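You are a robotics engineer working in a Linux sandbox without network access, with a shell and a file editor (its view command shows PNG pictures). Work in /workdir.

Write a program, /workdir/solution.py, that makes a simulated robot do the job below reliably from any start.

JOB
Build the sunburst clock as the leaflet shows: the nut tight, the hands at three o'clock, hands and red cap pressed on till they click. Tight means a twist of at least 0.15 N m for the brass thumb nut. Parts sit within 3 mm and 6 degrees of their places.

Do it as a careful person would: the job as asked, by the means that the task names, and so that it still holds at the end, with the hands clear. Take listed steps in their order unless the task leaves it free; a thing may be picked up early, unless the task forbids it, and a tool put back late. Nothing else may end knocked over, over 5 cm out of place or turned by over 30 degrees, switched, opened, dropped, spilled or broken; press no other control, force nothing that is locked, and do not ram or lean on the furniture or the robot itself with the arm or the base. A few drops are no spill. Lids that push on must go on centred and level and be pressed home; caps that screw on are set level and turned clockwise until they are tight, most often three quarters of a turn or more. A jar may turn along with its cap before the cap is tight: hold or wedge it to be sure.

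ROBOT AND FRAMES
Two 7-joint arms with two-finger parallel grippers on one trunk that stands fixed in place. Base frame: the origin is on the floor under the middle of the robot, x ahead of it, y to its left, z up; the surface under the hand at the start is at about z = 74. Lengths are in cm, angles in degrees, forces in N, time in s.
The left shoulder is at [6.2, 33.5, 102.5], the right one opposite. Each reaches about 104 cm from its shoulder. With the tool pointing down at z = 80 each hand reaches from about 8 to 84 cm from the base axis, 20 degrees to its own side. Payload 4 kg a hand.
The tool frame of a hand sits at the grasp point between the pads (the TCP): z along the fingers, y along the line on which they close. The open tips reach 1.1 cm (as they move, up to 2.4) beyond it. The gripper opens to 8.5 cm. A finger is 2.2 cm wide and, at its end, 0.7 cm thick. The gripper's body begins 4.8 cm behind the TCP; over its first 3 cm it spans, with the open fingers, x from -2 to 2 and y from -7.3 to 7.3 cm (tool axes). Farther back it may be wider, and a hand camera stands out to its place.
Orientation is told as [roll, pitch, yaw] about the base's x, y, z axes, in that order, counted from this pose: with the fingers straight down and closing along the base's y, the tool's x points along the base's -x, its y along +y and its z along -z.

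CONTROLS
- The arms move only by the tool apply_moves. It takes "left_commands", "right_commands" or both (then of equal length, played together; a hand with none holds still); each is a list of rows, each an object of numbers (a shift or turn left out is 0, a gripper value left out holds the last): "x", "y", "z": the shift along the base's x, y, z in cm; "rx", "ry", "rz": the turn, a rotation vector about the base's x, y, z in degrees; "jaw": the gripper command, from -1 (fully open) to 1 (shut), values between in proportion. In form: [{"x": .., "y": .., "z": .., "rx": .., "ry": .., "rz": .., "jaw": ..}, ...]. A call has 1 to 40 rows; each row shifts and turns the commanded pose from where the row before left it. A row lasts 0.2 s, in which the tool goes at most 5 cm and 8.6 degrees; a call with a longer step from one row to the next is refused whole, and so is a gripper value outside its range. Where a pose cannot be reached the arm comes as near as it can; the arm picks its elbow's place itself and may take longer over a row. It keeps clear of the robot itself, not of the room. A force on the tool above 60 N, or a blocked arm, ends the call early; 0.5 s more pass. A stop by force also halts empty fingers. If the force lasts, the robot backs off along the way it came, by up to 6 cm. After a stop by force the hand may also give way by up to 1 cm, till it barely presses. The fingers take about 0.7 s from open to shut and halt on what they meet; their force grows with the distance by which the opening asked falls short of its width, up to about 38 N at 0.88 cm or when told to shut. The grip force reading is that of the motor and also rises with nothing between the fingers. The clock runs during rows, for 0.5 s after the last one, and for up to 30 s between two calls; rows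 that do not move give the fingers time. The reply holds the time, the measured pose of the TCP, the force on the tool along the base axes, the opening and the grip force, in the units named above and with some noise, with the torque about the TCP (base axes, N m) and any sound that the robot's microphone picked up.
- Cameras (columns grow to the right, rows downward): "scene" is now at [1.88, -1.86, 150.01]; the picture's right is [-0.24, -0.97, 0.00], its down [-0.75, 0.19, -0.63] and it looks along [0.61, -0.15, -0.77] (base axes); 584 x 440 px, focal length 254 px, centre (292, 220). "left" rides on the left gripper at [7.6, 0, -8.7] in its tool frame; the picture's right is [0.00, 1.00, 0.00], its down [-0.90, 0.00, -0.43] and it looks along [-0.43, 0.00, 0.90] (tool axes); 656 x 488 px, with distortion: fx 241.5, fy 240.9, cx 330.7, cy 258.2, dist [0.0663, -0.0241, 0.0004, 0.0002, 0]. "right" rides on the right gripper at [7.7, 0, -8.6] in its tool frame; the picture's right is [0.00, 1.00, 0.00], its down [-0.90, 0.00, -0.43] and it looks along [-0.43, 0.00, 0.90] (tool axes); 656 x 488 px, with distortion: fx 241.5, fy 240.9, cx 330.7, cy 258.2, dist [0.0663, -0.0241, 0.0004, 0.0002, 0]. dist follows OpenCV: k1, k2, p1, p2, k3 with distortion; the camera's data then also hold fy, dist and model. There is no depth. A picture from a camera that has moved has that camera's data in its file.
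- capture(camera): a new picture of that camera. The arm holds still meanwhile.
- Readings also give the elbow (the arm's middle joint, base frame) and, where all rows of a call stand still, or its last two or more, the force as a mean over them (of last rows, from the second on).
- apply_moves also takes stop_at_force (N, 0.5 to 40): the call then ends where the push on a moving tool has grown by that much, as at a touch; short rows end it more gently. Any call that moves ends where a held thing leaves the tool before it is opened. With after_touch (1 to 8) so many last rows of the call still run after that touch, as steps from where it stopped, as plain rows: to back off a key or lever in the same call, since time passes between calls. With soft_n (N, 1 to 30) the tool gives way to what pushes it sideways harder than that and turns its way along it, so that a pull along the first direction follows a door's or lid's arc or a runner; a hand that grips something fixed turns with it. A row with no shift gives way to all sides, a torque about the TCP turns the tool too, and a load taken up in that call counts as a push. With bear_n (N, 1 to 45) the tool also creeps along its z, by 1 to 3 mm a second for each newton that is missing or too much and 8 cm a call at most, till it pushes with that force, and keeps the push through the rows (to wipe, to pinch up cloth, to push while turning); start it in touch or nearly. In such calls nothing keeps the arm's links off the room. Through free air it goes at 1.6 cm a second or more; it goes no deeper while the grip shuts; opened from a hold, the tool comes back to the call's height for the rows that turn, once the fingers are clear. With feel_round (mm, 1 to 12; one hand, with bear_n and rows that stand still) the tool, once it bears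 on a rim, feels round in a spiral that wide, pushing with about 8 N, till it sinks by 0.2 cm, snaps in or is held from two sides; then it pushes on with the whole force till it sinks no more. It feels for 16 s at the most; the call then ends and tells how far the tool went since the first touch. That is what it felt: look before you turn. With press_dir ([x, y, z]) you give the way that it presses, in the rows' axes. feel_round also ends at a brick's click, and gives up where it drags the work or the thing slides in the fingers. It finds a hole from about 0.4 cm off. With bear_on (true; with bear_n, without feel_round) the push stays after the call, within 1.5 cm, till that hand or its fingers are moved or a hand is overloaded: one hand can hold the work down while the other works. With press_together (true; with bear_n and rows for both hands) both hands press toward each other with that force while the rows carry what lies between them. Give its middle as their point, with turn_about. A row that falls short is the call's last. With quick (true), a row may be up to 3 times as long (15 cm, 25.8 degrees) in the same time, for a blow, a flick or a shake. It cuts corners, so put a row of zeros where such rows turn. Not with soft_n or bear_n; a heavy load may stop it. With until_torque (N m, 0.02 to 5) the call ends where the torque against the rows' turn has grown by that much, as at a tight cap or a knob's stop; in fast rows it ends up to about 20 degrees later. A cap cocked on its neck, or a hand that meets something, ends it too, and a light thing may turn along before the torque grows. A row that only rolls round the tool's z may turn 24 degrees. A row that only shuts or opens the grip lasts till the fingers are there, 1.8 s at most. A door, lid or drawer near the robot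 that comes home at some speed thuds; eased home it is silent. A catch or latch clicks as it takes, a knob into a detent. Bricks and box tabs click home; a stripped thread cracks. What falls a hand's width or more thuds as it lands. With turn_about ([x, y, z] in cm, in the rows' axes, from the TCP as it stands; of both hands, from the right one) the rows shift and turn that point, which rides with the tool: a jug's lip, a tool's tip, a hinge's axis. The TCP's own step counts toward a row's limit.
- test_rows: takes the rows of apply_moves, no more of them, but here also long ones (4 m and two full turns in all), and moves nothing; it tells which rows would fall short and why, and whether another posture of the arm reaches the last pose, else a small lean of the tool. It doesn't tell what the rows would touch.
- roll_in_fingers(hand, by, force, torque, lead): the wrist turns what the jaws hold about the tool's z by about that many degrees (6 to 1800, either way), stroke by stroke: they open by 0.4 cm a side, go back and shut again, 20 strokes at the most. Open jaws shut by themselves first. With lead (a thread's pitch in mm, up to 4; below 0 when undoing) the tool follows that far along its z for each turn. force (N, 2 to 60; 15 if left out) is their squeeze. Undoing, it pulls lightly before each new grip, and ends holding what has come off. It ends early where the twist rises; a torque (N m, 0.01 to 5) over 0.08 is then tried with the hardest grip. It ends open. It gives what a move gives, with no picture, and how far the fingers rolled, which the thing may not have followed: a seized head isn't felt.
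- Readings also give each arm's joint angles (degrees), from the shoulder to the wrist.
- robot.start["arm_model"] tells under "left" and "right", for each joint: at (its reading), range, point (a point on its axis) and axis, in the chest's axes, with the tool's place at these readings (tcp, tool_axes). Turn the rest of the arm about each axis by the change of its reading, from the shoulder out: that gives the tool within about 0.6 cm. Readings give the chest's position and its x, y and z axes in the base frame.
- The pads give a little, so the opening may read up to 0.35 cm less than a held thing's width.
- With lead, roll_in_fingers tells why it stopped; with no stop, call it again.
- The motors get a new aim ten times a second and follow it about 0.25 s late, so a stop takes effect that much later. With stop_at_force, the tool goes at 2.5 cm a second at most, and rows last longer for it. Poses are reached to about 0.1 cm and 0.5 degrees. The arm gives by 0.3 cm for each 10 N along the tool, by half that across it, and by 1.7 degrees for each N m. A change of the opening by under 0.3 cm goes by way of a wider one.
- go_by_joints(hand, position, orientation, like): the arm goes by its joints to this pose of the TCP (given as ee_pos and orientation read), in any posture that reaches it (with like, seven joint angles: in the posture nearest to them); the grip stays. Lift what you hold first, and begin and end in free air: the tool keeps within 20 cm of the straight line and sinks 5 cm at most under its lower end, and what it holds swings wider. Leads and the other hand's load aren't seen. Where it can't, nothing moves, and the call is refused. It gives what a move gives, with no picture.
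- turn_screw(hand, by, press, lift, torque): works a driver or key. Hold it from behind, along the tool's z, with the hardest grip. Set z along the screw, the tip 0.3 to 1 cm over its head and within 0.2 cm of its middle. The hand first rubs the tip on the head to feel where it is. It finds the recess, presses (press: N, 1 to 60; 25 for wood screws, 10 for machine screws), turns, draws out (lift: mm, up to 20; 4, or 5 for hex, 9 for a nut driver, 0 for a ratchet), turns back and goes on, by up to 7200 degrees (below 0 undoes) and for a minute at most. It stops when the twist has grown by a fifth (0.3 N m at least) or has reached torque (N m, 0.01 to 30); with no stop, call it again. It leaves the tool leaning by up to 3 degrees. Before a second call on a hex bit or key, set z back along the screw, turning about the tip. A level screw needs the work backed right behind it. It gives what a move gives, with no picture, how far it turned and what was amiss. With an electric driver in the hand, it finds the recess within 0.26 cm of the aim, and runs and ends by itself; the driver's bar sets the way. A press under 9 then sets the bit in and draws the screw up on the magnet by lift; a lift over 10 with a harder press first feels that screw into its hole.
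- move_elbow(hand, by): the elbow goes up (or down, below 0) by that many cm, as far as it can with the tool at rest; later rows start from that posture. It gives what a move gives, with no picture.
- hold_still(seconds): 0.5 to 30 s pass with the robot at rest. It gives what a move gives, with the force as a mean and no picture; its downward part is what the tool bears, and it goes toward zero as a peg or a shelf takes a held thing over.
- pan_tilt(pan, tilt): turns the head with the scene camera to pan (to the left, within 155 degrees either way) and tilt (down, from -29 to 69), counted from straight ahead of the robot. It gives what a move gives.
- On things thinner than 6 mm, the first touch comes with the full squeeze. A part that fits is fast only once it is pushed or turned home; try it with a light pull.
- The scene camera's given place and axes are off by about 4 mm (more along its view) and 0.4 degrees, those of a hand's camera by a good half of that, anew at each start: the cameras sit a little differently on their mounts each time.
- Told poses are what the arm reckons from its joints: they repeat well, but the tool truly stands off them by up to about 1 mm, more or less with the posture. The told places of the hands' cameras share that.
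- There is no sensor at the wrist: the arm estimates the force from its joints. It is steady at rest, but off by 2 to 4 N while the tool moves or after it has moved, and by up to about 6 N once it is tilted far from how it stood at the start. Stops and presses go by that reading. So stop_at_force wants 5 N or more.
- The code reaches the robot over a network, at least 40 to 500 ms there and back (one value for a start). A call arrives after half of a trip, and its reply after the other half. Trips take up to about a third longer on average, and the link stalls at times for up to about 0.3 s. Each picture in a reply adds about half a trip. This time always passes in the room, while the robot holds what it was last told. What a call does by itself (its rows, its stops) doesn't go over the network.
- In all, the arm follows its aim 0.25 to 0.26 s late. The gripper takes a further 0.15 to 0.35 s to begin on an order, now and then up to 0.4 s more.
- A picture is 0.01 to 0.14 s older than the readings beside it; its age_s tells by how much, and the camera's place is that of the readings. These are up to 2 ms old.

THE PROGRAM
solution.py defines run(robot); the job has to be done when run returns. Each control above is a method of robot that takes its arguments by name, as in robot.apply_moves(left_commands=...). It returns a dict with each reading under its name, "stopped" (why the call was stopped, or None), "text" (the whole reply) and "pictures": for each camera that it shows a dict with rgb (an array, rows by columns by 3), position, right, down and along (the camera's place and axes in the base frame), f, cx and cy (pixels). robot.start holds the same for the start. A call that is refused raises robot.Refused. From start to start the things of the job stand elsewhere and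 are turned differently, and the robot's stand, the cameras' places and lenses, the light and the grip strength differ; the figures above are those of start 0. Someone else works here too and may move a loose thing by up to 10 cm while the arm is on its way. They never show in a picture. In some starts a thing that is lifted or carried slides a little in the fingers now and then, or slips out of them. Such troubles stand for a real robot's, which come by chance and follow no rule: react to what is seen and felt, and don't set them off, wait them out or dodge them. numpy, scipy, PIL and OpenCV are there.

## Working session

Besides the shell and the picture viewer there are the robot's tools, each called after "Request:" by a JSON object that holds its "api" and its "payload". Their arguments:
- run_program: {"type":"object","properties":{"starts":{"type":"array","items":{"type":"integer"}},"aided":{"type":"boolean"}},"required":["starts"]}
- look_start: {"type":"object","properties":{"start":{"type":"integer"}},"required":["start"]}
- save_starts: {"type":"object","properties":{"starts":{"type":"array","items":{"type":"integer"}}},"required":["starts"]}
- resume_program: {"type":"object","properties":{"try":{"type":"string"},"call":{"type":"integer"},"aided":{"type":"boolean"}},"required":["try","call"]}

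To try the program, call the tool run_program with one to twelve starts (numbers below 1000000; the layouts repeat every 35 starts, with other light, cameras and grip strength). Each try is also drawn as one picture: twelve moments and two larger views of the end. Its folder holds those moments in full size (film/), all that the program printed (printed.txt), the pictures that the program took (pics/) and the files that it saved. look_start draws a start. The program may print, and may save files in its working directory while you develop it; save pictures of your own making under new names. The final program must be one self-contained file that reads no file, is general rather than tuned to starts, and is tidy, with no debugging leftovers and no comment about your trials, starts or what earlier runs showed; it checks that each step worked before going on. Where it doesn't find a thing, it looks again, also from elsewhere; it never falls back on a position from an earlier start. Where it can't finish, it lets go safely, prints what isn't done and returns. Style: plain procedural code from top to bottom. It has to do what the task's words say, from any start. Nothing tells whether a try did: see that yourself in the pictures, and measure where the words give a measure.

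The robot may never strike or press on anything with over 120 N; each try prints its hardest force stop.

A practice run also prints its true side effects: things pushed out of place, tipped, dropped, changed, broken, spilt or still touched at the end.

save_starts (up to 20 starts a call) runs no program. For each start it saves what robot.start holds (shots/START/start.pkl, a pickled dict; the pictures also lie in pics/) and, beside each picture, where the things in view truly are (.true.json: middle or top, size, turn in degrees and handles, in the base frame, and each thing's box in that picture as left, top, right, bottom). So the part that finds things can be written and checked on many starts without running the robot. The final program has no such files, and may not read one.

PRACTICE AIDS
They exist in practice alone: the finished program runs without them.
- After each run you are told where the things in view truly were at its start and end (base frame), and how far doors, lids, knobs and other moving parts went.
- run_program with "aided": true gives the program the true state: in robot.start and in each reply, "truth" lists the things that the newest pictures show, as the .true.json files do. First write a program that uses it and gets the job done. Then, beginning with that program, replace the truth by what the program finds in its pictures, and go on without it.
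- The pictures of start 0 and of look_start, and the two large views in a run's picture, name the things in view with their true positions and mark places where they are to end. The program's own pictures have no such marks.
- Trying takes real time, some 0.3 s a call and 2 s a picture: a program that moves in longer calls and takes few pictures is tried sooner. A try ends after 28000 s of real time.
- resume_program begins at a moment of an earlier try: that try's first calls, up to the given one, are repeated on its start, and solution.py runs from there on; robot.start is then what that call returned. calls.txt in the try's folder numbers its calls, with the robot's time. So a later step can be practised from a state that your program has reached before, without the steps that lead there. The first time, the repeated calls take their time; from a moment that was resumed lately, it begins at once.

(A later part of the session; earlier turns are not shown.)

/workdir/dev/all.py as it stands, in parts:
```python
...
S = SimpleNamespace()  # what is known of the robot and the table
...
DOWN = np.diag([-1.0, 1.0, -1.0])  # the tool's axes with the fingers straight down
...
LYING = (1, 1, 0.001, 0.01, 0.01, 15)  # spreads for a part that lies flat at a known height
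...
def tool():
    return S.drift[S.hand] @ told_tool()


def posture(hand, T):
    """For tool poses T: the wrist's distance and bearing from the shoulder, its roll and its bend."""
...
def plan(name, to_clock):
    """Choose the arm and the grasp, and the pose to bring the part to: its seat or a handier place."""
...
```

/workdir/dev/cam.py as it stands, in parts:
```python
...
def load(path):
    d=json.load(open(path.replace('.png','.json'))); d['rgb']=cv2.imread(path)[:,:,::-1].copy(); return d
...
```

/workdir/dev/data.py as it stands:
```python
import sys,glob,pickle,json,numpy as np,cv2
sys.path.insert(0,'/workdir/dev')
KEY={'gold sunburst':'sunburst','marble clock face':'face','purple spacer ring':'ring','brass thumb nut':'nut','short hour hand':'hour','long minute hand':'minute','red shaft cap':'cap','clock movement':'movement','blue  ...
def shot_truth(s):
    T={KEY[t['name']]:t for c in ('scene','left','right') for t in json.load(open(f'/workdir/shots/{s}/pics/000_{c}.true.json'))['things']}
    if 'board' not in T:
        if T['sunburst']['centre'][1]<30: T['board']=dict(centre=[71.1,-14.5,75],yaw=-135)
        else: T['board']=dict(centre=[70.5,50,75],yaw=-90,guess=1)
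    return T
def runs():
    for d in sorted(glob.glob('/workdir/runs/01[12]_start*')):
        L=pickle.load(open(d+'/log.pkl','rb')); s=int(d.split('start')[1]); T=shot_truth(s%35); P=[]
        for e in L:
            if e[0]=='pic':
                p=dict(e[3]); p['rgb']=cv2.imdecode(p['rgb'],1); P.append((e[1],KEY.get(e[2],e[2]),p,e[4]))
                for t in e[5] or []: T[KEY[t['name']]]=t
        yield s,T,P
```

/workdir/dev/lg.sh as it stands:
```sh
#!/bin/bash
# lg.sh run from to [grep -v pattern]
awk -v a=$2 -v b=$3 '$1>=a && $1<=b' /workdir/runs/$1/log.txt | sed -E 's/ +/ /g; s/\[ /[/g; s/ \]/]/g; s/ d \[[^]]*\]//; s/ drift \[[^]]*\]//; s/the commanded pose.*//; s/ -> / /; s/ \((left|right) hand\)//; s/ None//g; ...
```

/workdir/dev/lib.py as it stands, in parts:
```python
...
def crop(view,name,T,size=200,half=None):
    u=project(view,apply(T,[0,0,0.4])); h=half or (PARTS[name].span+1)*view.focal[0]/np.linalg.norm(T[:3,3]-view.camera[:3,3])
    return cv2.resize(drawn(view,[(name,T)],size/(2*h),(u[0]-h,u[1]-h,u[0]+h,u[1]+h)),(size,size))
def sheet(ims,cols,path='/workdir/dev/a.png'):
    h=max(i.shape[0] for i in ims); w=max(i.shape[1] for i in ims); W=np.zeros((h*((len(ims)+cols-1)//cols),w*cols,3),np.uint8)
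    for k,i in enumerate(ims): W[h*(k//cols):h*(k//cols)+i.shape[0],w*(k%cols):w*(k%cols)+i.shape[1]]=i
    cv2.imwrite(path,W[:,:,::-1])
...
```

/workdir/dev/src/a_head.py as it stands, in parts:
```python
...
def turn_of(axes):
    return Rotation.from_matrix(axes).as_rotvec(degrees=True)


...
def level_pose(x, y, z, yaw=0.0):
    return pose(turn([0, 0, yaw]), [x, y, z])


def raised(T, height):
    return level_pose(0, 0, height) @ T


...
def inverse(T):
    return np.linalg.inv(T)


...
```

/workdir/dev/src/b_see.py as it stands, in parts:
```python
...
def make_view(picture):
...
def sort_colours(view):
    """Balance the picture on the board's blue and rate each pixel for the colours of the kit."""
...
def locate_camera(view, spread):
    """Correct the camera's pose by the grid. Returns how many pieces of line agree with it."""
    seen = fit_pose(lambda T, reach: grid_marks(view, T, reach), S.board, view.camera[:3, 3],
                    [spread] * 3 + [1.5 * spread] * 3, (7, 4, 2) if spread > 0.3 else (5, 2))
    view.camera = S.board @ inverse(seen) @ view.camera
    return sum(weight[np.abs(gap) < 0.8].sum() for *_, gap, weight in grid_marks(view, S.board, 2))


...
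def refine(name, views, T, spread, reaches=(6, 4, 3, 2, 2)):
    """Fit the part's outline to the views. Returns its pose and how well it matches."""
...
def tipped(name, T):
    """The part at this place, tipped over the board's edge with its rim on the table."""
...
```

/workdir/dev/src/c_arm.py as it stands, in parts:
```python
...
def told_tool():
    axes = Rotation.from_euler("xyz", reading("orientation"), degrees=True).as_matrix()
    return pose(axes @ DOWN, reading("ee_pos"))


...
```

Request:
{"api": "run_program", "payload": {"starts": [0,1,2,3,4,5], "aided": true}}

```text
start 0: the program ran to its end; ended at 5 s after 2 calls; force stops 0; side effects: none; picture: runs/019_start0/film.png
truly, at the start (base frame, cm): gold sunburst middle [95.5, 4.6, 75.7], turned -52.0 degrees; marble clock face middle [62.1, -37.1, 75.7], turned 148.0 degrees; purple spacer ring middle [45.7, -18.7, 75.2], turned -41.0 degrees; brass thumb nut middle [44.1, -36.9, 75.2], turned 71.0 degrees; short hour hand middle [54.6, -16.7, 75.2], turned -58.0 degrees; long minute hand middle [47.5, -27.1, 75.2], turned -135.0 degrees; red shaft cap middle [39.1, -23.3, 75.4], turned -47.0 degrees; clock leaflet middle [87.8, -41.2, 87.3], turned -138.0 degrees; clock movement middle [72.5, -15.9, 78.3], turned -135.0 degrees; blue project board middle [71.1, -14.5, 75.0], turned -135.0 degrees
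truly, at the end (base frame, cm): gold sunburst middle [95.5, 4.6, 75.7], turned -52.0 degrees; marble clock face middle [62.1, -37.1, 75.7], turned 148.0 degrees; purple spacer ring middle [45.7, -18.7, 75.2], turned -41.0 degrees; brass thumb nut middle [44.1, -36.9, 75.2], turned 71.0 degrees; short hour hand middle [54.6, -16.7, 75.2], turned -58.0 degrees; long minute hand middle [47.5, -27.1, 75.2], turned -135.0 degrees; red shaft cap middle [39.1, -23.3, 75.4], turned -47.0 degrees; clock leaflet middle [87.8, -41.2, 87.3], turned -138.0 degrees; clock movement middle [72.5, -15.9, 78.3], turned -135.0 degrees; blue project board middle [71.1, -14.5, 75.0], turned -135.0 degrees
left 0.0 30.1
right 0.0 21.8

start 1: the program ran to its end; ended at 6 s after 2 calls; force stops 0; side effects: none; picture: runs/019_start1/film.png
truly, at the start (base frame, cm): gold sunburst middle [67.8, 73.0, 75.7], turned 69.0 degrees; marble clock face middle [71.5, 35.8, 75.7], turned -88.0 degrees; purple spacer ring middle [50.2, 10.8, 75.2], turned -103.0 degrees; brass thumb nut middle [62.7, 10.7, 75.2], turned 51.0 degrees; short hour hand middle [53.9, 30.9, 75.2], turned -161.0 degrees; long minute hand middle [59.5, 21.5, 75.2], turned 122.0 degrees; red shaft cap middle [58.3, 7.2, 74.9], turned -17.0 degrees; blue project board middle [65.5, 50.0, 75.0], turned -90.0 degrees; clock movement middle [67.5, 50.0, 78.3], turned -90.0 degrees
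truly, at the end (base frame, cm): gold sunburst middle [67.8, 73.0, 75.7], turned 69.0 degrees; marble clock face middle [71.5, 35.8, 75.7], turned -88.0 degrees; purple spacer ring middle [50.2, 10.8, 75.2], turned -103.0 degrees; brass thumb nut middle [62.7, 10.7, 75.2], turned 51.0 degrees; short hour hand middle [53.9, 30.9, 75.2], turned -161.0 degrees; long minute hand middle [59.5, 21.5, 75.2], turned 122.0 degrees; red shaft cap middle [58.3, 7.2, 74.9], turned -17.0 degrees; blue project board middle [65.5, 50.0, 75.0], turned -90.0 degrees; clock movement middle [67.5, 50.0, 78.3], turned -90.0 degrees
left 0.0 20.1
right 0.0 21.5

start 2: the program ran to its end; ended at 6 s after 2 calls; force stops 0; side effects: none; picture: runs/019_start2/film.png
truly, at the start (base frame, cm): gold sunburst middle [95.0, 10.4, 75.7], turned 4.0 degrees; marble clock face middle [68.1, -27.9, 75.7], turned -139.0 degrees; purple spacer ring middle [62.6, -16.1, 75.2], turned 119.0 degrees; brass thumb nut middle [44.3, -46.1, 75.2], turned 112.0 degrees; short hour hand middle [53.9, -18.4, 75.2], turned -64.0 degrees; long minute hand middle [44.7, -19.4, 75.2], turned -26.0 degrees; red shaft cap middle [35.3, -28.9, 75.4], turned -57.0 degrees; clock movement middle [72.5, -15.9, 78.3], turned -135.0 degrees; blue project board middle [71.1, -14.5, 75.0], turned -135.0 degrees
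truly, at the end (base frame, cm): gold sunburst middle [95.0, 10.4, 75.7], turned 4.0 degrees; marble clock face middle [68.1, -27.9, 75.7], turned -139.0 degrees; purple spacer ring middle [62.6, -16.1, 75.2], turned 119.0 degrees; brass thumb nut middle [44.3, -46.1, 75.2], turned 112.0 degrees; short hour hand middle [53.9, -18.4, 75.2], turned -64.0 degrees; long minute hand middle [44.7, -19.4, 75.2], turned -26.0 degrees; red shaft cap middle [35.3, -28.9, 75.4], turned -57.0 degrees; clock movement middle [72.5, -15.9, 78.3], turned -135.0 degrees; blue project board middle [71.1, -14.5, 75.0], turned -135.0 degrees
left 0.0 12.3
right 0.0 17.7

start 3: the program ran to its end; ended at 6 s after 2 calls; force stops 0; side effects: none; picture: runs/019_start3/film.png
truly, at the start (base frame, cm): gold sunburst middle [62.8, 61.2, 75.7], turned 9.0 degrees; marble clock face middle [65.8, 20.7, 75.7], turned 29.0 degrees; purple spacer ring middle [75.7, 6.8, 75.2], turned 37.0 degrees; brass thumb nut middle [64.4, 8.3, 75.2], turned 150.0 degrees; short hour hand middle [45.9, 21.5, 75.2], turned 98.0 degrees; long minute hand middle [48.8, 14.6, 75.2], turned -4.0 degrees; red shaft cap middle [57.9, 2.7, 75.4], turned -172.0 degrees; clock movement middle [62.5, 40.0, 78.3], turned -90.0 degrees; blue project board middle [60.5, 40.0, 75.0], turned -90.0 degrees
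truly, at the end (base frame, cm): gold sunburst middle [62.8, 61.2, 75.7], turned 9.0 degrees; marble clock face middle [65.8, 20.7, 75.7], turned 29.0 degrees; purple spacer ring middle [75.7, 6.8, 75.2], turned 37.0 degrees; brass thumb nut middle [64.4, 8.3, 75.2], turned 150.0 degrees; short hour hand middle [45.9, 21.5, 75.2], turned 98.0 degrees; long minute hand middle [48.8, 14.6, 75.2], turned -4.0 degrees; red shaft cap middle [57.9, 2.7, 75.4], turned -172.0 degrees; clock movement middle [62.5, 40.0, 78.3], turned -90.0 degrees; blue project board middle [60.5, 40.0, 75.0], turned -90.0 degrees
left 0.0 35.5
right 0.0 35.0

start 4: the program ran to its end; ended at 6 s after 2 calls; force stops 0; side effects: none; picture: runs/019_start4/film.png
truly, at the start (base frame, cm): gold sunburst middle [97.2, 10.2, 75.7], turned 84.0 degrees; marble clock face middle [59.6, -29.5, 75.7], turned -120.0 degrees; purple spacer ring middle [45.7, -46.1, 75.2], turned 178.0 degrees; brass thumb nut middle [43.1, -38.3, 75.2], turned 44.0 degrees; short hour hand middle [51.7, -11.6, 75.2], turned 177.0 degrees; long minute hand middle [45.9, -25.6, 75.2], turned -69.0 degrees; red shaft cap middle [37.5, -27.9, 75.4], turned -7.0 degrees; blue project board middle [71.1, -14.5, 75.0], turned -135.0 degrees; clock movement middle [72.5, -15.9, 78.3], turned -135.0 degrees
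truly, at the end (base frame, cm): gold sunburst middle [97.2, 10.2, 75.7], turned 84.0 degrees; marble clock face middle [59.6, -29.5, 75.7], turned -120.0 degrees; purple spacer ring middle [45.7, -46.1, 75.2], turned 178.0 degrees; brass thumb nut middle [43.1, -38.3, 75.2], turned 44.0 degrees; short hour hand middle [51.7, -11.6, 75.2], turned 177.0 degrees; long minute hand middle [45.9, -25.6, 75.2], turned -69.0 degrees; red shaft cap middle [37.5, -27.9, 75.4], turned -7.0 degrees; blue project board middle [71.1, -14.5, 75.0], turned -135.0 degrees; clock movement middle [72.5, -15.9, 78.3], turned -135.0 degrees
left 0.0 34.4
right 0.0 33.7

start 5: the program ran to its end; ended at 6 s after 2 calls; force stops 0; side effects: none; picture: runs/019_start5/film.png
truly, at the start (base frame, cm): gold sunburst middle [62.9, 68.2, 75.7], turned -71.0 degrees; marble clock face middle [75.1, 1.0, 75.7], turned 0.0 degrees; purple spacer ring middle [55.1, 3.4, 75.2], turned 65.0 degrees; brass thumb nut middle [65.0, -1.7, 75.2], turned -166.0 degrees; short hour hand middle [50.8, 25.7, 75.2], turned 89.0 degrees; long minute hand middle [49.6, 16.6, 75.2], turned 1.0 degrees; red shaft cap middle [60.5, 9.1, 75.4], turned -14.0 degrees; blue project board middle [65.5, 40.0, 75.0], turned -90.0 degrees; clock movement middle [67.5, 40.0, 78.3], turned -90.0 degrees
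truly, at the end (base frame, cm): gold sunburst middle [62.9, 68.2, 75.7], turned -71.0 degrees; marble clock face middle [75.1, 1.0, 75.7], turned 0.0 degrees; purple spacer ring middle [55.1, 3.4, 75.2], turned 65.0 degrees; brass thumb nut middle [65.0, -1.7, 75.2], turned -166.0 degrees; short hour hand middle [50.8, 25.7, 75.2], turned 89.0 degrees; long minute hand middle [49.6, 16.6, 75.2], turned 1.0 degrees; red shaft cap middle [60.5, 9.1, 75.4], turned -14.0 degrees; blue project board middle [65.5, 40.0, 75.0], turned -90.0 degrees; clock movement middle [67.5, 40.0, 78.3], turned -90.0 degrees
left 0.0 22.4
right 0.0 21.4
```

```bash
cd /workdir; dev/lg.sh 016_start3 144 157; cat > solution.py <<'E'
import numpy as np
def run(robot):
    r=robot.start
    h='left'
    def mv(rows,**k): return robot.apply_moves(**{h+'_commands':rows},**k)
    def yaws():
        t={x['name']:x for x in robot.capture(camera=h)['truth']}
        return [t[n]['yaw'] if n in t else None for n in ('brass thumb nut','purple spacer ring','marble clock face','clock movement')]
    print([x for x in robot.capture(camera=h)['truth'] if 'nut' in x['name']])
    M=[]
    for k in range(12):
        r=mv([{'rz':2}]*2+[{},{}]); M.append(r[h+'_moment'][2])
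    b=np.mean(M); print('free',b,np.std(M))
    r=mv([{'jaw':1}]); print(r[h+'_gripper_force'],yaws())
    for k in range(16):
        M=[]
        for j in range(4):
            r=mv([{'rz':-0.7}]); M.append(round(r[h+'_moment'][2]-b,2))
        print(r[h+'_orientation'][2],yaws(),'%.2f'%np.mean(M),M,r[h+'_grip_width'],r.get('heard'),r['stopped'])
E
```

```text
144 330 ~ apply row 15: force [62.51, 39.93, 81.89] F [-0.6, 1.6, 1.9] M [-0.04, -0.15, 0.0] w 2.42
144 334 lower gap 1.47 z 79.22
144 334 tighten
147 338 ~ roll_ 720.0 [62.5, 40.06, 80.79] F [-1.3, 1.8, 1.2] M [-0.14, -0.14, -0.01] w 3.55
149 388 ~ roll_ 720.0 [62.54, 39.97, 80.8] F [-1.9, 0.2, 1.1] M [0.09, -0.27, -0.02] w 3.55
151 449 ~ roll_ 720.0 [62.47, 39.98, 80.94] F [0.5, 1.1, -0.8] M [0.03, 0.01, -0.13] w 3.63
153 510 ~ roll_ the twist at the wrist rose to the torque asked for 9.0 [62.49, 39.98, 80.96] F [0.7, 0.3, 1.3] M [-0.01, 0.06, -0.06] w 3.59
156 526 ~ apply row 11: the torque grew by the amount asked [62.51, 40.01, 80.96] F [-1.3, 0.9, 2.1] M [-0.03, -0.19, -0.13] w 2.3
```

Request:
{"api": "resume_program", "payload": {"try": "016_start3", "call": 152, "aided": true}}

```text
start 3: the program ran to its end; ended at 620 s after 95 calls; force stops 0; side effects: clock nut is still touched; picture: runs/020_start3/film.png
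truly, at the start (base frame, cm): gold sunburst middle [62.8, 61.2, 75.7], turned 9.0 degrees; marble clock face middle [65.8, 20.7, 75.7], turned 29.0 degrees; purple spacer ring middle [75.7, 6.8, 75.2], turned 37.0 degrees; brass thumb nut middle [64.4, 8.3, 75.2], turned 150.0 degrees; short hour hand middle [45.9, 21.5, 75.2], turned 98.0 degrees; long minute hand middle [48.8, 14.6, 75.2], turned -4.0 degrees; red shaft cap middle [57.9, 2.7, 75.4], turned -172.0 degrees; clock movement middle [62.5, 40.0, 78.3], turned -90.0 degrees; blue project board middle [60.5, 40.0, 75.0], turned -90.0 degrees
truly, at the end (base frame, cm): gold sunburst middle [62.5, 40.0, 77.3], turned -94.0 degrees; marble clock face middle [62.4, 40.0, 77.8], turned -94.0 degrees; purple spacer ring middle [62.5, 40.0, 77.8], turned 24.0 degrees; brass thumb nut middle [62.5, 40.0, 78.7], turned 118.0 degrees; short hour hand middle [45.9, 21.5, 75.2], turned 98.0 degrees; long minute hand middle [48.8, 14.6, 75.2], turned -4.0 degrees; red shaft cap middle [57.9, 2.7, 75.4], turned -172.0 degrees; clock movement middle [62.5, 40.0, 78.3], turned -91.0 degrees; blue project board middle [60.5, 40.0, 75.0], turned -90.0 degrees; clock leaflet middle [93.4, 43.3, 87.3], turned -92.0 degrees
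[{'name': 'brass thumb nut', 'centre': [62.5, 40.0, 78.7], 'size': [2.4, 2.4, 0.9], 'yaw': 153.0, 'tilt': 0, 'foot_top_z': [78.2, 79.1]}, {'name': 'long minute hand', 'centre': [48.8, 14.6, 75.2], 'size': [1.6, 6.1, 0.8], 'yaw': -4.0, 'tilt': 0, 'foot_top_z': [74.8, 75.6]}]
free -0.10666666666666667 0.04606758320361751
44.5 [153.0, 34.0, -92.0, -91.0]
134.6 [150.0, 34.0, -92.0, -91.0] 0.11 [np.float64(0.1), np.float64(0.1), np.float64(0.11), np.float64(0.12)] 2.3 None None
132.2 [147.0, 33.0, -92.0, -91.0] 0.12 [np.float64(0.09), np.float64(0.11), np.float64(0.08), np.float64(0.18)] 2.3 None None
129.4 [144.0, 32.0, -92.0, -91.0] 0.21 [np.float64(0.17), np.float64(0.21), np.float64(0.21), np.float64(0.24)] 2.3 None None
126.4 [142.0, 32.0, -93.0, -91.0] 0.23 [np.float64(0.23), np.float64(0.18), np.float64(0.26), np.float64(0.23)] 2.3 None None
123.6 [139.0, 31.0, -93.0, -91.0] 0.19 [np.float64(0.24), np.float64(0.13), np.float64(0.15), np.float64(0.23)] 2.3 None None
120.9 [136.0, 31.0, -93.0, -91.0] 0.25 [np.float64(0.22), np.float64(0.25), np.float64(0.28), np.float64(0.24)] 2.3 None None
118.3 [134.0, 30.0, -93.0, -91.0] 0.22 [np.float64(0.2), np.float64(0.24), np.float64(0.15), np.float64(0.29)] 2.3 None None
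115.5 [132.0, 29.0, -93.0, -91.0] 0.34 [np.float64(0.26), np.float64(0.33), np.float64(0.36), np.float64(0.41)] 2.3 None None
112.8 [130.0, 29.0, -93.0, -91.0] 0.37 [np.float64(0.35), np.float64(0.39), np.float64(0.37), np.float64(0.36)] 2.3 None None
110.1 [128.0, 28.0, -93.0, -91.0] 0.40 [np.float64(0.37), np.float64(0.45), np.float64(0.36), np.float64(0.43)] 2.3 None None
107.4 [126.0, 27.0, -93.0, -91.0] 0.40 [np.float64(0.44), np.float64(0.35), np.float64(0.43), np.float64(0.39)] 2.38 None None
104.5 [124.0, 26.0, -94.0, -91.0] 0.44 [np.float64(0.42), np.float64(0.44), np.float64(0.45), np.float64(0.44)] 2.38 None None
101.8 [122.0, 26.0, -94.0, -91.0] 0.38 [np.float64(0.4), np.float64(0.38), np.float64(0.35), np.float64(0.41)] 2.38 None None
98.7 [120.0, 25.0, -94.0, -91.0] 0.37 [np.float64(0.27), np.float64(0.37), np.float64(0.42), np.float64(0.43)] 2.38 None None
95.8 [119.0, 24.0, -94.0, -91.0] 0.40 [np.float64(0.39), np.float64(0.37), np.float64(0.45), np.float64(0.38)] 2.38 None None
93.3 [118.0, 24.0, -94.0, -91.0] 0.39 [np.float64(0.3), np.float64(0.4), np.float64(0.43), np.float64(0.42)] 2.42 None None
```

```bash
cd /workdir; cat > solution.py <<'E'
import numpy as np
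def run(robot):
    r=robot.start
    h='right'
    def mv(rows,**k): return robot.apply_moves(**{h+'_commands':rows},**k)
    def yaws():
        t={x['name']:x for x in robot.capture(camera=h)['truth']}
        return [t[n]['yaw'] if n in t else None for n in ('brass thumb nut','purple spacer ring','marble clock face','clock movement')]
    for jaw,step in ((0.1,3),(1,0.7),(1,3),(1,8)):
        mv([{'jaw':0.1}]); mv([{'rz':6}]*int(step*20/6)+[{},{}]); mv([{'jaw':jaw}])
        M=[]
        for k in range(20):
            r=mv([{'rz':-step}]); M.append(r[h+'_moment'][2])
        print(jaw,step,'mean %.3f sd %.3f'%(np.mean(M),np.std(M)),yaws(),M)
    print([mv([{}])[h+'_moment'][2] for k in range(6)])
    for jaw in (0.1,1):
      for tq in (0.1,0.15,0.2):
        out=[]
        for k in range(4):
            mv([{'jaw':0.1}]); r=mv([{'rz':5}]*4+[{},{}]); r=mv([{'jaw':jaw}]); y=r[h+'_orientation'][2]
            r=mv([{'rz':-1.5}]*14,until_torque=tq); out.append(round((y-r[h+'_orientation'][2])%360))
        print(jaw,tq,out)
E
```

```text
(no output)
```

Request:
{"api": "resume_program", "payload": {"try": "016_start2", "call": 228, "aided": true}}

```text
start 2: the program ran to its end; ended at 879 s after 198 calls; force stops 0; side effects: clock nut is still touched; picture: runs/021_start2/film.png
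truly, at the start (base frame, cm): gold sunburst middle [95.0, 10.4, 75.7], turned 4.0 degrees; marble clock face middle [68.1, -27.9, 75.7], turned -139.0 degrees; purple spacer ring middle [62.6, -16.1, 75.2], turned 119.0 degrees; brass thumb nut middle [44.3, -46.1, 75.2], turned 112.0 degrees; short hour hand middle [53.9, -18.4, 75.2], turned -64.0 degrees; long minute hand middle [44.7, -19.4, 75.2], turned -26.0 degrees; red shaft cap middle [35.3, -28.9, 75.4], turned -57.0 degrees; clock movement middle [72.5, -15.9, 78.3], turned -135.0 degrees; blue project board middle [71.1, -14.5, 75.0], turned -135.0 degrees
truly, at the end (base frame, cm): gold sunburst middle [72.5, -15.9, 77.3], turned -138.0 degrees; marble clock face middle [72.5, -15.9, 77.8], turned -138.0 degrees; purple spacer ring middle [72.5, -15.9, 77.8], turned 113.0 degrees; brass thumb nut middle [72.5, -15.9, 78.7], turned 94.0 degrees; short hour hand middle [53.9, -18.4, 75.2], turned -64.0 degrees; long minute hand middle [44.7, -19.4, 75.2], turned -26.0 degrees; red shaft cap middle [35.3, -28.9, 75.4], turned -57.0 degrees; clock movement middle [72.5, -15.9, 78.3], turned -136.0 degrees; blue project board middle [71.1, -14.5, 75.0], turned -135.0 degrees; clock leaflet middle [99.6, -29.8, 87.3], turned -128.0 degrees
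0.1 3 mean -0.106 sd 0.058 [103.0, 118.0, -136.0, -135.0] [-0.11, -0.14, -0.15, -0.07, -0.13, -0.17, -0.07, -0.12, -0.13, -0.19, -0.14, -0.09, -0.11, -0.04, -0.08, -0.17, -0.12, -0.14, 0.06, -0.01]
1 0.7 mean 0.043 sd 0.064 [100.0, 116.0, -138.0, -136.0] [-0.1, 0.05, 0.15, 0.16, 0.1, 0.09, 0.07, 0.03, 0.08, 0.0, 0.05, 0.05, -0.01, 0.0, -0.09, 0.04, 0.08, 0.04, 0.0, 0.06]
1 3 mean 0.035 sd 0.076 [98.0, 115.0, -138.0, -136.0] [0.14, 0.2, 0.05, 0.03, 0.12, 0.0, -0.01, 0.0, -0.01, -0.1, 0.01, 0.08, 0.0, 0.2, 0.04, 0.02, -0.01, 0.0, -0.06, 0.01]
1 8 mean 0.037 sd 0.091 [96.0, 114.0, -138.0, -136.0] [0.1, 0.04, -0.03, -0.08, 0.16, 0.08, 0.05, -0.02, 0.21, 0.04, -0.14, -0.01, 0.02, 0.19, -0.03, -0.04, 0.08, 0.13, -0.08, 0.07]
[0.05, 0.05, 0.05, 0.05, 0.04, 0.02]
0.1 0.1 [21, 21, 21, 21]
0.1 0.15 [21, 21, 21, 21]
0.1 0.2 [21, 21, 21, 21]
1 0.1 [4, 2, 12, 2]
1 0.15 [21, 10, 20, 20]
1 0.2 [19, 21, 21, 20]
```

```bash
cd /workdir/dev; cat > t15.py <<'E'
from lib import *
import pickle
V=pickle.load(open('../runs/016_start6/views.pkl','rb'))
for v in V:
    if 95<=v['call']<=112: print(v['call'],v['tool'][:3,3].round(2))
v=[v for v in V if v['call']==112][0]
S.board=v['board']; S.where=dict(v['where']); S.done=v['done']; S.main='right'
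S.where['ring']=tipped('ring',level_pose(59.21,-51.05,75,-135)@np.eye(4)); S.where['ring'][:2,3]-=(S.where['ring'][:2,2]*0.4)
print(S.where['ring'].round(2))
hand,g,goal=plan('ring',True)
T=raised(S.where['ring']@g,3); print(T.round(2),posture(hand,T),Rotation.from_matrix(T[:3,:3]@DOWN).as_euler('xyz',degrees=True))
pickle.dump(T,open('T.pkl','wb'))
E
python3 t15.py; sed -n 98,108p ../runs/016_start6/calls.txt
```

```text
97 [ 57.85 -51.37  85.32]
100 [ 58.71 -49.76  85.27]
109 [ 57.8  -51.6   85.23]
112 [ 58.72 -49.71  85.22]
[[-7.100e-01  6.500e-01  2.900e-01  5.910e+01]
 [-7.100e-01 -6.500e-01 -2.800e-01 -5.094e+01]
 [ 1.000e-02 -4.000e-01  9.200e-01  7.464e+01]
 [ 0.000e+00  0.000e+00  0.000e+00  1.000e+00]]
[[ 6.500e-01 -7.100e-01 -2.900e-01  5.981e+01]
 [-6.500e-01 -7.100e-01  2.800e-01 -5.163e+01]
 [-4.000e-01  1.000e-02 -9.200e-01  7.994e+01]
 [ 0.000e+00  0.000e+00  0.000e+00  1.000e+00]] (np.float64(68.16153783717597), np.float64(-23.124286149590574), np.float64(158.12428614959057), np.float64(91.29460891125714)) [  0.43270845 -23.39622379 134.91040485]
98 221.2 s apply_moves
99 225.3 s apply_moves
100 225.6 s capture
101 227.9 s apply_moves
102 230.7 s apply_moves
103 231.8 s apply_moves
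104 232.8 s apply_moves
105 234.2 s apply_moves
106 235.1 s apply_moves
107 236.5 s apply_moves
108 241.1 s apply_moves
```

```bash
cd /workdir; cat > solution.py <<'E'
import numpy as np
def run(robot):
    r=robot.start
    print(r['text'])
    for rows in ([{'z':-3}],[{'z':3}],[{'ry':-3}],[{'rx':-3}],[{'x':-3}]):
        print(rows,robot.test_rows(right_commands=rows)['text'][:400])
E
```

```text
(no output)
```

Request:
{"api": "resume_program", "payload": {"try": "016_start6", "call": 104, "aided": true}}

```text
start 6: the program ran to its end; ended at 234 s after 5 calls; force stops 0; side effects: none; picture: runs/022_start6/film.png
truly, at the start (base frame, cm): gold sunburst middle [82.7, 2.4, 75.7], turned 55.0 degrees; marble clock face middle [57.6, -34.2, 75.7], turned -152.0 degrees; purple spacer ring middle [58.6, -50.8, 75.1], turned 61.0 degrees; brass thumb nut middle [40.3, -40.5, 75.2], turned 85.0 degrees; short hour hand middle [55.6, -19.7, 75.2], turned -162.0 degrees; long minute hand middle [47.7, -20.6, 75.2], turned -40.0 degrees; red shaft cap middle [42.8, -26.5, 75.4], turned 78.0 degrees; blue project board middle [71.1, -14.5, 75.0], turned -135.0 degrees; clock movement middle [72.5, -15.9, 78.3], turned -135.0 degrees
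truly, at the end (base frame, cm): gold sunburst middle [72.5, -16.0, 77.3], turned -135.0 degrees; marble clock face middle [72.6, -15.9, 77.8], turned -134.0 degrees; purple spacer ring middle [58.6, -50.8, 75.1], turned 61.0 degrees; brass thumb nut middle [40.3, -40.5, 75.2], turned 85.0 degrees; short hour hand middle [55.6, -19.7, 75.2], turned -162.0 degrees; long minute hand middle [47.7, -20.6, 75.2], turned -40.0 degrees; red shaft cap middle [42.8, -26.5, 75.4], turned 78.0 degrees; clock leaflet middle [88.5, -39.9, 87.3], turned -135.0 degrees
t: 232.8
left_ee_pos: [44.23, 45.49, 98.51]
left_orientation: [0.0, -0.1, -90.0]
left_force: [-0.2, -1.0, 0.4]
left_moment: [-0.02, 0.04, 0.03]
left_grip_width: 8.51
left_gripper_force: 0.0
left_joint angles: [-16.2, 16.2, 2.7, 99.1, -0.9, 64.8, -70.7]
left_elbow: [17.19, 36.78, 142.91]
right_ee_pos: [58.92, -51.37, 103.57]
right_orientation: [-1.1, -19.9, 130.6]
right_force: [-0.9, -1.4, -0.2]
right_moment: [0.13, -0.37, -0.02]
right_grip_width: 4.81
right_gripper_force: 0.0
right_joint angles: [-27.2, 54.9, -14.1, 25.1, 0.2, 117.3, -32.2]
right_elbow: [36.29, -49.21, 126.8]
right hand out of reach, approached as far as the arm can: row 1 (row 1: joint 6 at its end (1 is at the shoulder); short by 2.6 cm and 1.0 degrees)
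right joints allow a turn about the tool's z of: [150.0, -210.0]
chest position: [-0.0, -0.0, 102.47]
chest axes: [[1.0, 0.0, 0.0], [0.0, 1.0, 0.0], [0.0, 0.0, 1.0]]
head pan, tilt: [-10.4, 52.0]
[{'z': -3}] every row is in reach
[{'z': 3}] right hand would fall short: row 1 (row 1: joint 6 at its end (1 is at the shoulder); short by 2.4 cm and 1.0 degrees; no clear posture reaches the last pose from here; it does with the tool turned by [-2.0, -14.0, -4.0] degrees about the base axes)
[{'ry': -3}] every row is in reach
[{'rx': -3}] every row is in reach
[{'x': -3}] every row is in reach
```

```bash
cd /workdir; for r in 016_start2 016_start4 016_start3; do echo == $r; grep -E 'calibrate|find_movement' runs/$r/log.txt | sed -E 's/ +/ /g'; grep -E 'measure|take_hold|check_load' runs/$r/log.txt | sed -E 's/ +/ /g; s/-> .*\| true//; s/\[ /[/g' | sed -n '5,24p' | cut -c1-150; done
```

```text
== 016_start2
 13 42 calibrate -> right bias [-0.13 0.05 0.01] 0.14 mount [ 0.07 0.09 -0.27] [-0.02 -0.11 -0.05]
 13 42 find_movement -> [ 72.26 -15.95 78.3 ] yaw -135.0 tilt 0.0 | true [72.5, -15.9, 78.3] -135.0 0 err [-0.24 -0.05 -0. ] q 0.68 board yaw -135.0
 78 164 calibrate -> left bias [-0.18 0.02 0. ] 0.16 mount [-0.12 -0.26 -0.15] [ 0.21 0.06 -0.06]
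 45 101 measure  [56.7, -31.5, 75.7] -140.0 0 err [-0.18 -0.06 -0.05] q 0.81
 51 113 measure  [62.6, -16.1, 75.2] 119.0 0 err [-0.23 -0.01 -0. ] q 0.85
 56 122 take_hold -> w 3.07 q 0.85 drift [0.01 0.02 -0.01]
 57 122 check_load  [62.6, -16.0, 75.2] 120.0 1 err [-0.06 -0.05 0.01] q 0.72 h [0.16 0.05 2.5 ] d [0.02 0.03 -0.01]
 59 126 check_load  [56.7, -11.7, 76.2] 120.0 1 err [-0.04 -0.04 -0.03] q 0.74 h [0.15 0.05 2.51] d [0.02 0.03 -0.01]
 68 140 measure  [56.8, -11.7, 75.2] 120.0 0 err [-0.25 -0.04 0. ] q 0.87
 84 175 measure  [95.0, 10.4, 75.7] 4.0 0 err [-0.18 -0.01 -0.05] q 0.66
 89 186 take_hold -> w 1.6 q 0.62 drift [0.04 -0.11 0.01]
 90 186 check_load  [95.0, 10.4, 75.7] 5.0 0 err [-0.1 0. -0.04] q 0.66 h [-0.72 -0.02 2.9 ] d [0.05 -0.12 -0.01]
 92 192 check_load  [86.6, 1.1, 76.6] -55.0 1 err [-0.17 -0.01 0.01] q 0.59 h [-0.71 -0.02 2.88] d [0.04 -0.06 -0.03]
101 207 measure  [86.6, 1.0, 75.7] -55.0 0 err [-0.21 -0.04 -0.05] q 0.62
107 224 take_hold -> w 1.6 q 0.73 drift [0.05 -0.01 0.03]
108 224 check_load  [86.6, 1.0, 75.7] -55.0 0 err [-0. 0.02 -0.02] q 0.70 h [-0.41 0.04 2.8 ] d [0.07 -0.02 0.02]
109 227 TROUBLE the arm was stopped: stopped in row 13 (right hand): the held thing left the tool; the commanded pose is now the measured one
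117 241 measure  [83.8, -3.0, 75.7] -73.0 0 err [-0.18 -0.08 -0.05] q 0.79
122 250 take_hold -> w 1.6 q 0.69 drift [0.06 -0.02 0.01]
123 250 check_load  [83.8, -3.0, 75.7] -73.0 0 err [0.01 -0.05 -0.06] q 0.68 h [-0.39 0.04 2.76] d [0.04 -0.01 0.01]
125 255 check_load  [72.3, -15.8, 83.1] -135.0 0 err [-0.05 -0.09 -0.04] q 0.63 h [-0.39 0.03 2.75] d [0.01 -0. -0.02]
128 261 check_load  [72.5, -15.9, 78.2] -135.0 5 err [-0.08 -0.12 -0.08] q 0.66 h [-0.34 0.04 2.88] d [0.05 0.01 -0.01]
130 263 check_load  [72.3, -15.8, 79.0] -135.0 0 err [-0.04 -0.18 -0.04] q 0.66 h [-0.34 0.04 2.87] d [0.03 -0.01 -0.03]
== 016_start4
 13 38 calibrate -> right bias [ 0.04 0.01 -0. ] -0.15 mount [0. 0.11 0.16] [0.04 0.03 0.02]
 13 38 find_movement -> [ 72.59 -15.92 78.3 ] yaw -134.9 tilt 0.0 | true [72.5, -15.9, 78.3] -135.0 0 err [ 0.09 -0.02 -0. ] q 0.61 board yaw -135.0
 55 131 calibrate -> left bias [ 0.08 -0.06 -0.02] -0.27 mount [ 0.12 -0.06 0.45] [-0.08 0.22 -0.28]
 45 105 measure  [57.0, -31.3, 75.7] -120.0 0 err [0.1 0.03 -0.05] q 0.88
 61 144 measure  [97.2, 10.2, 75.7] 84.0 0 err [0.06 -0.03 -0.05] q 0.71
 66 158 take_hold -> w 1.56 q 0.72 drift [-0.18 0.13 -0.02]
 67 158 check_load  [97.2, 10.2, 75.7] 84.0 0 err [-0. -0.07 -0.14] q 0.73 h [-0.86 0.02 2.87] d [-0.16 0.12 -0.02]
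 69 163 check_load  [85.2, -0.4, 76.7] 114.0 0 err [0.09 -0.03 -0.11] q 0.74 h [-0.87 0.03 2.88] d [-0.09 0.03 -0.03]
 79 188 measure  [85.3, -0.3, 75.7] 114.0 0 err [0.08 0.02 -0.05] q 0.75
 84 200 take_hold -> w 1.6 q 0.77 drift [-0.08 0.04 -0.01]
 85 200 check_load  [85.3, -0.3, 75.7] 114.0 0 err [-0.05 -0.01 -0.15] q 0.77 h [-0.9 0.09 2.87] d [-0.06 0.01 -0.02]
 86 204 TROUBLE the arm was stopped: stopped in row 14 (right hand): the held thing left the tool; the commanded pose is now the measured one
 94 220 measure  [83.6, -1.2, 75.7] 132.0 0 err [0.09 0.04 -0.05] q 0.76
 99 230 take_hold -> w 1.6 q 0.75 drift [-0.06 0.01 -0.01]
100 230 check_load  [83.6, -1.1, 75.7] 132.0 0 err [-0.06 -0.1 -0.09] q 0.70 h [-0.81 0.09 2.81] d [-0.06 0.01 -0.01]
101 234 TROUBLE the arm was stopped: stopped in row 15 (right hand): the held thing left the tool; the commanded pose is now the measured one
109 250 measure  [80.6, -3.6, 75.7] 156.0 0 err [0.15 -0.02 -0.05] q 0.76
120 272 measure  [85.9, -5.5, 75.7] 156.0 0 err [0.06 -0.02 -0.05] q 0.76
125 282 take_hold -> w 1.6 q 0.70 drift [-0.06 0.02 -0.01]
126 282 check_load  [85.8, -5.5, 75.7] 156.0 0 err [0.06 -0.11 -0.14] q 0.67 h [-0.74 0.08 2.76] d [-0.06 0.03 -0.02]
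128 289 check_load  [72.5, -15.9, 83.2] -135.0 0 err [0.11 -0.09 -0.1 ] q 0.63 h [-0.74 0.08 2.76] d [-0. -0.01 0. ]
131 295 check_load  [72.5, -15.8, 79.0] -135.0 0 err [0.07 -0.19 -0.11] q 0.64 h [-0.74 0.07 2.75] d [-0.01 -0.03 -0.02]
147 326 measure  [57.0, -31.3, 75.7] -120.0 0 err [0.1 0.03 -0.05] q 0.88
== 016_start3
 13 32 calibrate -> left bias [ 0.03 -0.02 -0.01] 0.20 mount [-0.03 -0.14 0.14] [ 0.14 -0.11 -0.05]
 13 32 find_movement -> [62.51 39.97 78.3 ] yaw -89.9 tilt 0.0 | true [62.5, 40.0, 78.3] -90.0 0 err [ 0.01 -0.03 -0. ] q 0.68 board yaw -90.0
 48 120 check_load  [62.5, 40.1, 79.0] -90.0 1 err [0.02 -0.06 -0.07] q 0.43 h [-0.02 0.01 2.67] d [-0.01 0.01 -0.01]
 64 154 measure  [65.8, 20.7, 75.7] 29.0 0 err [0.03 -0.02 -0.05] q 0.86
 69 165 take_hold -> w 1.29 q 0.80 drift [-0.09 0. 0.01]
 70 165 check_load  [65.8, 20.7, 75.7] 29.0 0 err [0.05 -0.04 -0.02] q 0.75 h [-0. 0.03 2.54] d [-0.07 -0.01 -0.03]
 72 173 check_load  [62.6, 40.0, 83.1] -90.0 0 err [-0.03 -0.09 0.04] q 0.71 h [-0.01 0.03 2.55] d [0. -0.02 0.02]
 75 180 check_load  [62.5, 40.1, 78.8] -90.0 0 err [0.02 -0.08 0.05] q 0.71 h [-0. 0.03 2.53] d [0.01 -0.02 -0.01]
 91 215 measure  [75.7, 6.8, 75.2] 37.0 0 err [0.04 -0.02 0. ] q 0.90
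 96 226 take_hold -> w 3.16 q 0.82 drift [0. -0. 0.]
 97 226 check_load  [75.6, 6.8, 75.2] 37.0 0 err [0.14 -0.03 0.01] q 0.75 h [-0.47 0.02 2.62] d [0. 0. 0.]
 99 232 check_load  [66.4, 14.0, 76.2] 37.0 0 err [0.01 0.01 -0.04] q 0.79 h [-0.48 0.01 2.63] d [-0.07 0.03 -0.01]
108 250 measure  [66.5, 14.0, 75.2] 36.0 0 err [0.03 -0.07 0. ] q 0.88
113 262 take_hold -> w 3.16 q 0.83 drift [-0.08 -0.01 -0.01]
114 262 check_load  [66.5, 14.0, 75.2] 36.0 0 err [0.06 -0.09 -0.01] q 0.78 h [-0.06 0.02 2.53] d [-0.06 -0.01 -0.03]
116 269 check_load  [62.5, 40.0, 82.7] 36.0 0 err [0.02 -0.06 -0.06] q 0.77 h [-0.07 0.02 2.55] d [-0.01 -0.01 -0.01]
132 306 measure  [64.4, 8.3, 75.2] 151.0 0 err [0.04 -0.03 0.05] q 0.67
137 318 take_hold -> w 2.42 q 0.69 drift [-0.12 0.01 -0.03]
138 318 check_load  [64.4, 8.3, 75.3] 151.0 0 err [0. -0.02 -0.04] q 0.60 h [0.02 0.02 2.59] d [-0.14 0.02 -0.01]
140 326 check_load  [62.6, 39.9, 82.4] 151.0 2 err [0.05 0.18 0.27] q 0.71 h [0.2 0.03 2.63] d [-0.02 -0.02 0.01]
142 328 check_load  [62.5, 39.9, 82.5] 151.0 2 err [0.03 0.06 0.21] q 0.73 h [0.17 0.03 2.66] d [-0.03 -0.04 -0. ]
170 562 measure  [45.9, 21.5, 75.2] 98.0 0 err [0.02 -0.03 -0. ] q 0.79
```

```bash
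cd /workdir/dev; ls ../runs/016_start2/pics | head -5; cat >> lib.py <<'E'
import pickle, json
def load_run(run):
    return pickle.load(open(f'/workdir/runs/{run}/views.pkl','rb'))
def view_of(run,v):
    S.board=v['board']; S.where=dict(v['where']); S.done=list(v['done']); S.load=v['load']; S.hold=v['hold']
    base=f"/workdir/runs/{run}/pics/{v['call']:03d}_{v['hand']}"
    d=json.load(open(base+'.json')); d['rgb']=cv2.imread(base+'.png')[:,:,::-1]
    w=make_view(d); w.told=w.camera; w.camera=v['camera'].copy(); w.tool=v['tool'].copy(); w.width=v['width']; sort_colours(w)
    return w
E
cat ../runs/016_start2/pics/057_right.json; cat > t16.py <<'E'
from lib import *
run='016_start2'; V=load_run(run); ims=[]
for v in V:
    if 46<=v['call']<=59:
        w=view_of(run,v); T=S.where['ring'] if not S.load else w.tool@S.hold
        F,q=refine('ring',[w],level_pose(*T[:2,3],74.8 if v['call']<58 else T[2,3],0),LYING)
        G,q2=refine('ring',[w],F,(1,1,1,.01,.01,1))
        c0=w.camera.copy(); n=locate_camera(w,1.0); F2,_=refine('ring',[w],F,LYING)
        print(v['call'],T[:3,3].round(2),F[:3,3].round(2),round(q,2),'free z',G[:3,3].round(2),round(q2,2),'reloc',(w.camera-c0)[:3,3].round(2),n,F2[:3,3].round(2),v['truth']['ring']['centre'],'tool',w.tool[:3,3].round(2),w.tool[:3,0].round(2))
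        w.camera=c0; ims.append(crop(w,'ring',F,330))
sheet(ims,3)
E
python3 t16.py
```

```text
000_left.json
000_left.png
000_right.json
000_right.png
000_scene.json
48 [ 62.34 -16.1   74.8 ] [ 62.34 -16.1   74.8 ] 0.0 free z [ 62.34 -16.1   74.8 ] 0.0 reloc [-0.04  0.06  0.31] 4.0 [ 62.34 -16.1   74.8 ] [62.6, -16.1, 75.2] tool [ 61.51 -17.47  85.23] [ 0.46  0.89 -0.  ]cat: ../runs/016_start2/pics/057_right.json: No such file or directory
Traceback (most recent call last):
  File "/workdir/dev/t16.py", line 5, in <module>
    w=view_of(run,v); T=S.where['ring'] if not S.load else w.tool@S.hold
  File "/workdir/dev/lib.py", line 38, in view_of
    d=json.load(open(base+'.json')); d['rgb']=cv2.imread(base+'.png')[:,:,::-1]
                ~~~~^^^^^^^^^^^^^^
FileNotFoundError: [Errno 2] No such file or directory: '/workdir/runs/016_start2/pics/051_right.json'
```

```bash
cd /workdir/dev; ls ../runs/016_start2/pics | sed -n 1,60p | tr '\n' ' '; ls ../runs/016_start2/pics | wc -l; cat data.py | head -40; python3 -c "
import pickle
V=pickle.load(open('../runs/016_start2/views.pkl','rb')); print([v['call'] for v in V])"
```

```text
000_left.json 000_left.png 000_right.json 000_right.png 000_scene.json 000_scene.png 006_scene.json 006_scene.png 010_right.json 010_right.png 014_right.json 014_right.png 018_right.json 018_right.png 022_right.json 022_right.png 026_right.json 026_right.png 030_right.json 030_right.png 034_right.json 034_right.png 038_right.json 038_right.png 042_right.json 042_right.png 045_right.json 045_right.png 048_right.json 048_right.png 055_right.json 055_right.png 059_right.json 059_right.png 063_right.json 063_right.png 067_right.json 067_right.png 071_right.json 071_right.png 074_right.json 074_right.png 077_right.json 077_right.png 084_right.json 084_right.png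 087_right.json 087_right.png 092_left.json 092_left.png 096_left.json 096_left.png 100_left.json 100_left.png 103_left.json 103_left.png 107_left.json 107_left.png 110_left.json 110_left.png 208
import sys,glob,pickle,json,numpy as np,cv2
sys.path.insert(0,'/workdir/dev')
KEY={'gold sunburst':'sunburst','marble clock face':'face','purple spacer ring':'ring','brass thumb nut':'nut','short hour hand':'hour','long minute hand':'minute','red shaft cap':'cap','clock movement':'movement','blue project board':'board','clock leaflet':'leaflet'}
def shot_truth(s):
    T={KEY[t['name']]:t for c in ('scene','left','right') for t in json.load(open(f'/workdir/shots/{s}/pics/000_{c}.true.json'))['things']}
    if 'board' not in T:
        if T['sunburst']['centre'][1]<30: T['board']=dict(centre=[71.1,-14.5,75],yaw=-135)
        else: T['board']=dict(centre=[70.5,50,75],yaw=-90,guess=1)
    return T
def runs():
    for d in sorted(glob.glob('/workdir/runs/01[12]_start*')):
        L=pickle.load(open(d+'/log.pkl','rb')); s=int(d.split('start')[1]); T=shot_truth(s%35); P=[]
        for e in L:
            if e[0]=='pic':
                p=dict(e[3]); p['rgb']=cv2.imdecode(p['rgb'],1); P.append((e[1],KEY.get(e[2],e[2]),p,e[4]))
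                for t in e[5] or []: T[KEY[t['name']]]=t
        yield s,T,P
[16, 19, 22, 25, 28, 31, 34, 36, 42, 45, 48, 51, 54, 57, 59, 65, 68, 81, 84, 87, 90, 92, 98, 101, 105, 108, 114, 117, 120, 123, 125, 128, 130, 137, 140, 143, 146, 149, 154, 157, 160, 163, 165, 168, 175, 178, 181, 184, 187, 190, 192, 199, 202, 205, 208, 211, 214, 216, 235, 238, 241, 244, 256, 259, 262, 265, 277, 280, 283, 286, 298, 301, 304, 307, 319, 322, 325, 328, 340, 343, 346, 349, 361, 364, 367, 370, 382, 385, 388, 391, 403, 406, 409, 412]
```

```bash
cd /workdir/dev; python3 - <<'E'
s=open('lib.py').read()
s=s[:s.index('def load_run')]+'''def load_run(run):
    V=pickle.load(open(f'/workdir/runs/{run}/views.pkl','rb'))
    calls=[l.split() for l in open(f'/workdir/runs/{run}/calls.txt')]
    caps=[int(c[0]) for c in calls if c[3]=='capture']
    files=sorted([f[:-5] for f in glob.glob(f'/workdir/runs/{run}/pics/*.json') if not f.endswith('.true.json') and '/000_' not in f],key=lambda f:int(f.split('/')[-1].split('_')[0]))
    assert len(caps)==len(files),(len(caps),len(files))
    m=dict(zip(caps,files))
    for v in V: v['file']=m[v['call']]
    return V
def view_of(run,v):
    S.board=v['board']; S.where=dict(v['where']); S.done=list(v['done']); S.load=v['load']; S.hold=v['hold']
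    d=json.load(open(v['file']+'.json')); d['rgb']=cv2.imread(v['file']+'.png')[:,:,::-1]
    w=make_view(d); w.told=w.camera; w.camera=v['camera'].copy(); w.tool=v['tool'].copy(); w.width=v['width']; sort_colours(w)
    return w
'''
open('lib.py','w').write(s)
E
python3 t16.py; cat ../runs/016_start2/pics/084_right.json
```

```text
48 [ 62.34 -16.1   74.8 ] [ 62.37 -16.11  74.8 ] 0.87 free z [ 62.36 -16.13  74.74] 0.85 reloc [-0.   -0.01  0.  ] 304.0 [ 62.37 -16.11  74.8 ] [62.6, -16.1, 75.2] tool [ 61.51 -17.47  85.23] [ 0.46  0.89 -0.  ]
51 [ 62.37 -16.11  74.8 ] [ 62.37 -16.1   74.8 ] 0.86 free z [ 62.35 -16.09  74.74] 0.87 reloc [-0. -0.  0.] 407.0 [ 62.37 -16.1   74.8 ] [62.6, -16.1, 75.2] tool [ 60.91 -15.39  85.25] [ 0.89 -0.46  0.  ]
54 [ 62.37 -16.11  74.8 ] [ 62.37 -16.1   74.8 ] 0.85 free z [ 62.38 -16.09  74.82] 0.85 reloc [-0. -0.  0.] 193.0 [ 62.37 -16.1   74.8 ] [62.6, -16.1, 75.2] tool [ 62.16 -16.11  80.35] [0.71 0.71 0.  ]
57 [ 62.23 -16.16  74.81] [ 62.35 -16.11  74.8 ] 0.71 free z [ 62.36 -16.1   74.82] 0.72 reloc [-0.01 -0.01  0.01] 122.0 [ 62.35 -16.11  74.8 ] [62.6, -16.0, 75.2] tool [ 62.21 -16.17  77.32] [ 0.71  0.71 -0.  ]
59 [ 56.5  -11.78  75.8 ] [ 56.5  -11.79  75.8 ] 0.74 free z [ 56.49 -11.8   75.78] 0.73 reloc [-0.01 -0.    0.  ] 124.0 [ 56.5  -11.78  75.8 ] [56.7, -11.7, 76.2] tool [ 56.36 -11.85  78.3 ] [ 0.71  0.71 -0.  ]
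{"position": [59.06, -6.12, 93.93], "right": [0.928, -0.3726, -0.0], "down": [-0.336, -0.837, 0.4319], "along": [-0.161, -0.4008, -0.9019], "f": 241.5, "cx": 330.7, "cy": 258.2, "fy": 240.9, "dist": [0.0663, -0.0241, 0.0004, 0.0002, 0], "model": "radial", "age_s": 0.11}
```

```bash
cd /workdir; cat dev/src/a_head.py dev/src/b_see.py dev/src/c_arm.py > solution.py; cat >> solution.py <<'E'
def run(robot):
    S.robot=robot; S.reply=robot.start; S.hand='right'
    def show(p):
        L=inverse(told_tool())@make_view(p['pictures']['right']).camera
        print(L[:3,3].round(2),turn_of(L[:3,:3]).round(2),S.reply['right_ee_pos'],p['right_ee_pos'] if 'right_ee_pos' in p else None,S.reply['right_orientation'])
    show(robot.start)
    show(robot.capture(camera='right'))
    for rows in ([{'z':-2}]*3,[{'rz':8}]*8,[{'rz':8}]*8,[{'x':3}]*4,[{'y':3}]*6):
        S.reply=robot.apply_moves(right_commands=rows+[{},{}]); show(robot.capture(camera='right'))
E
```

```text
(no output)
```

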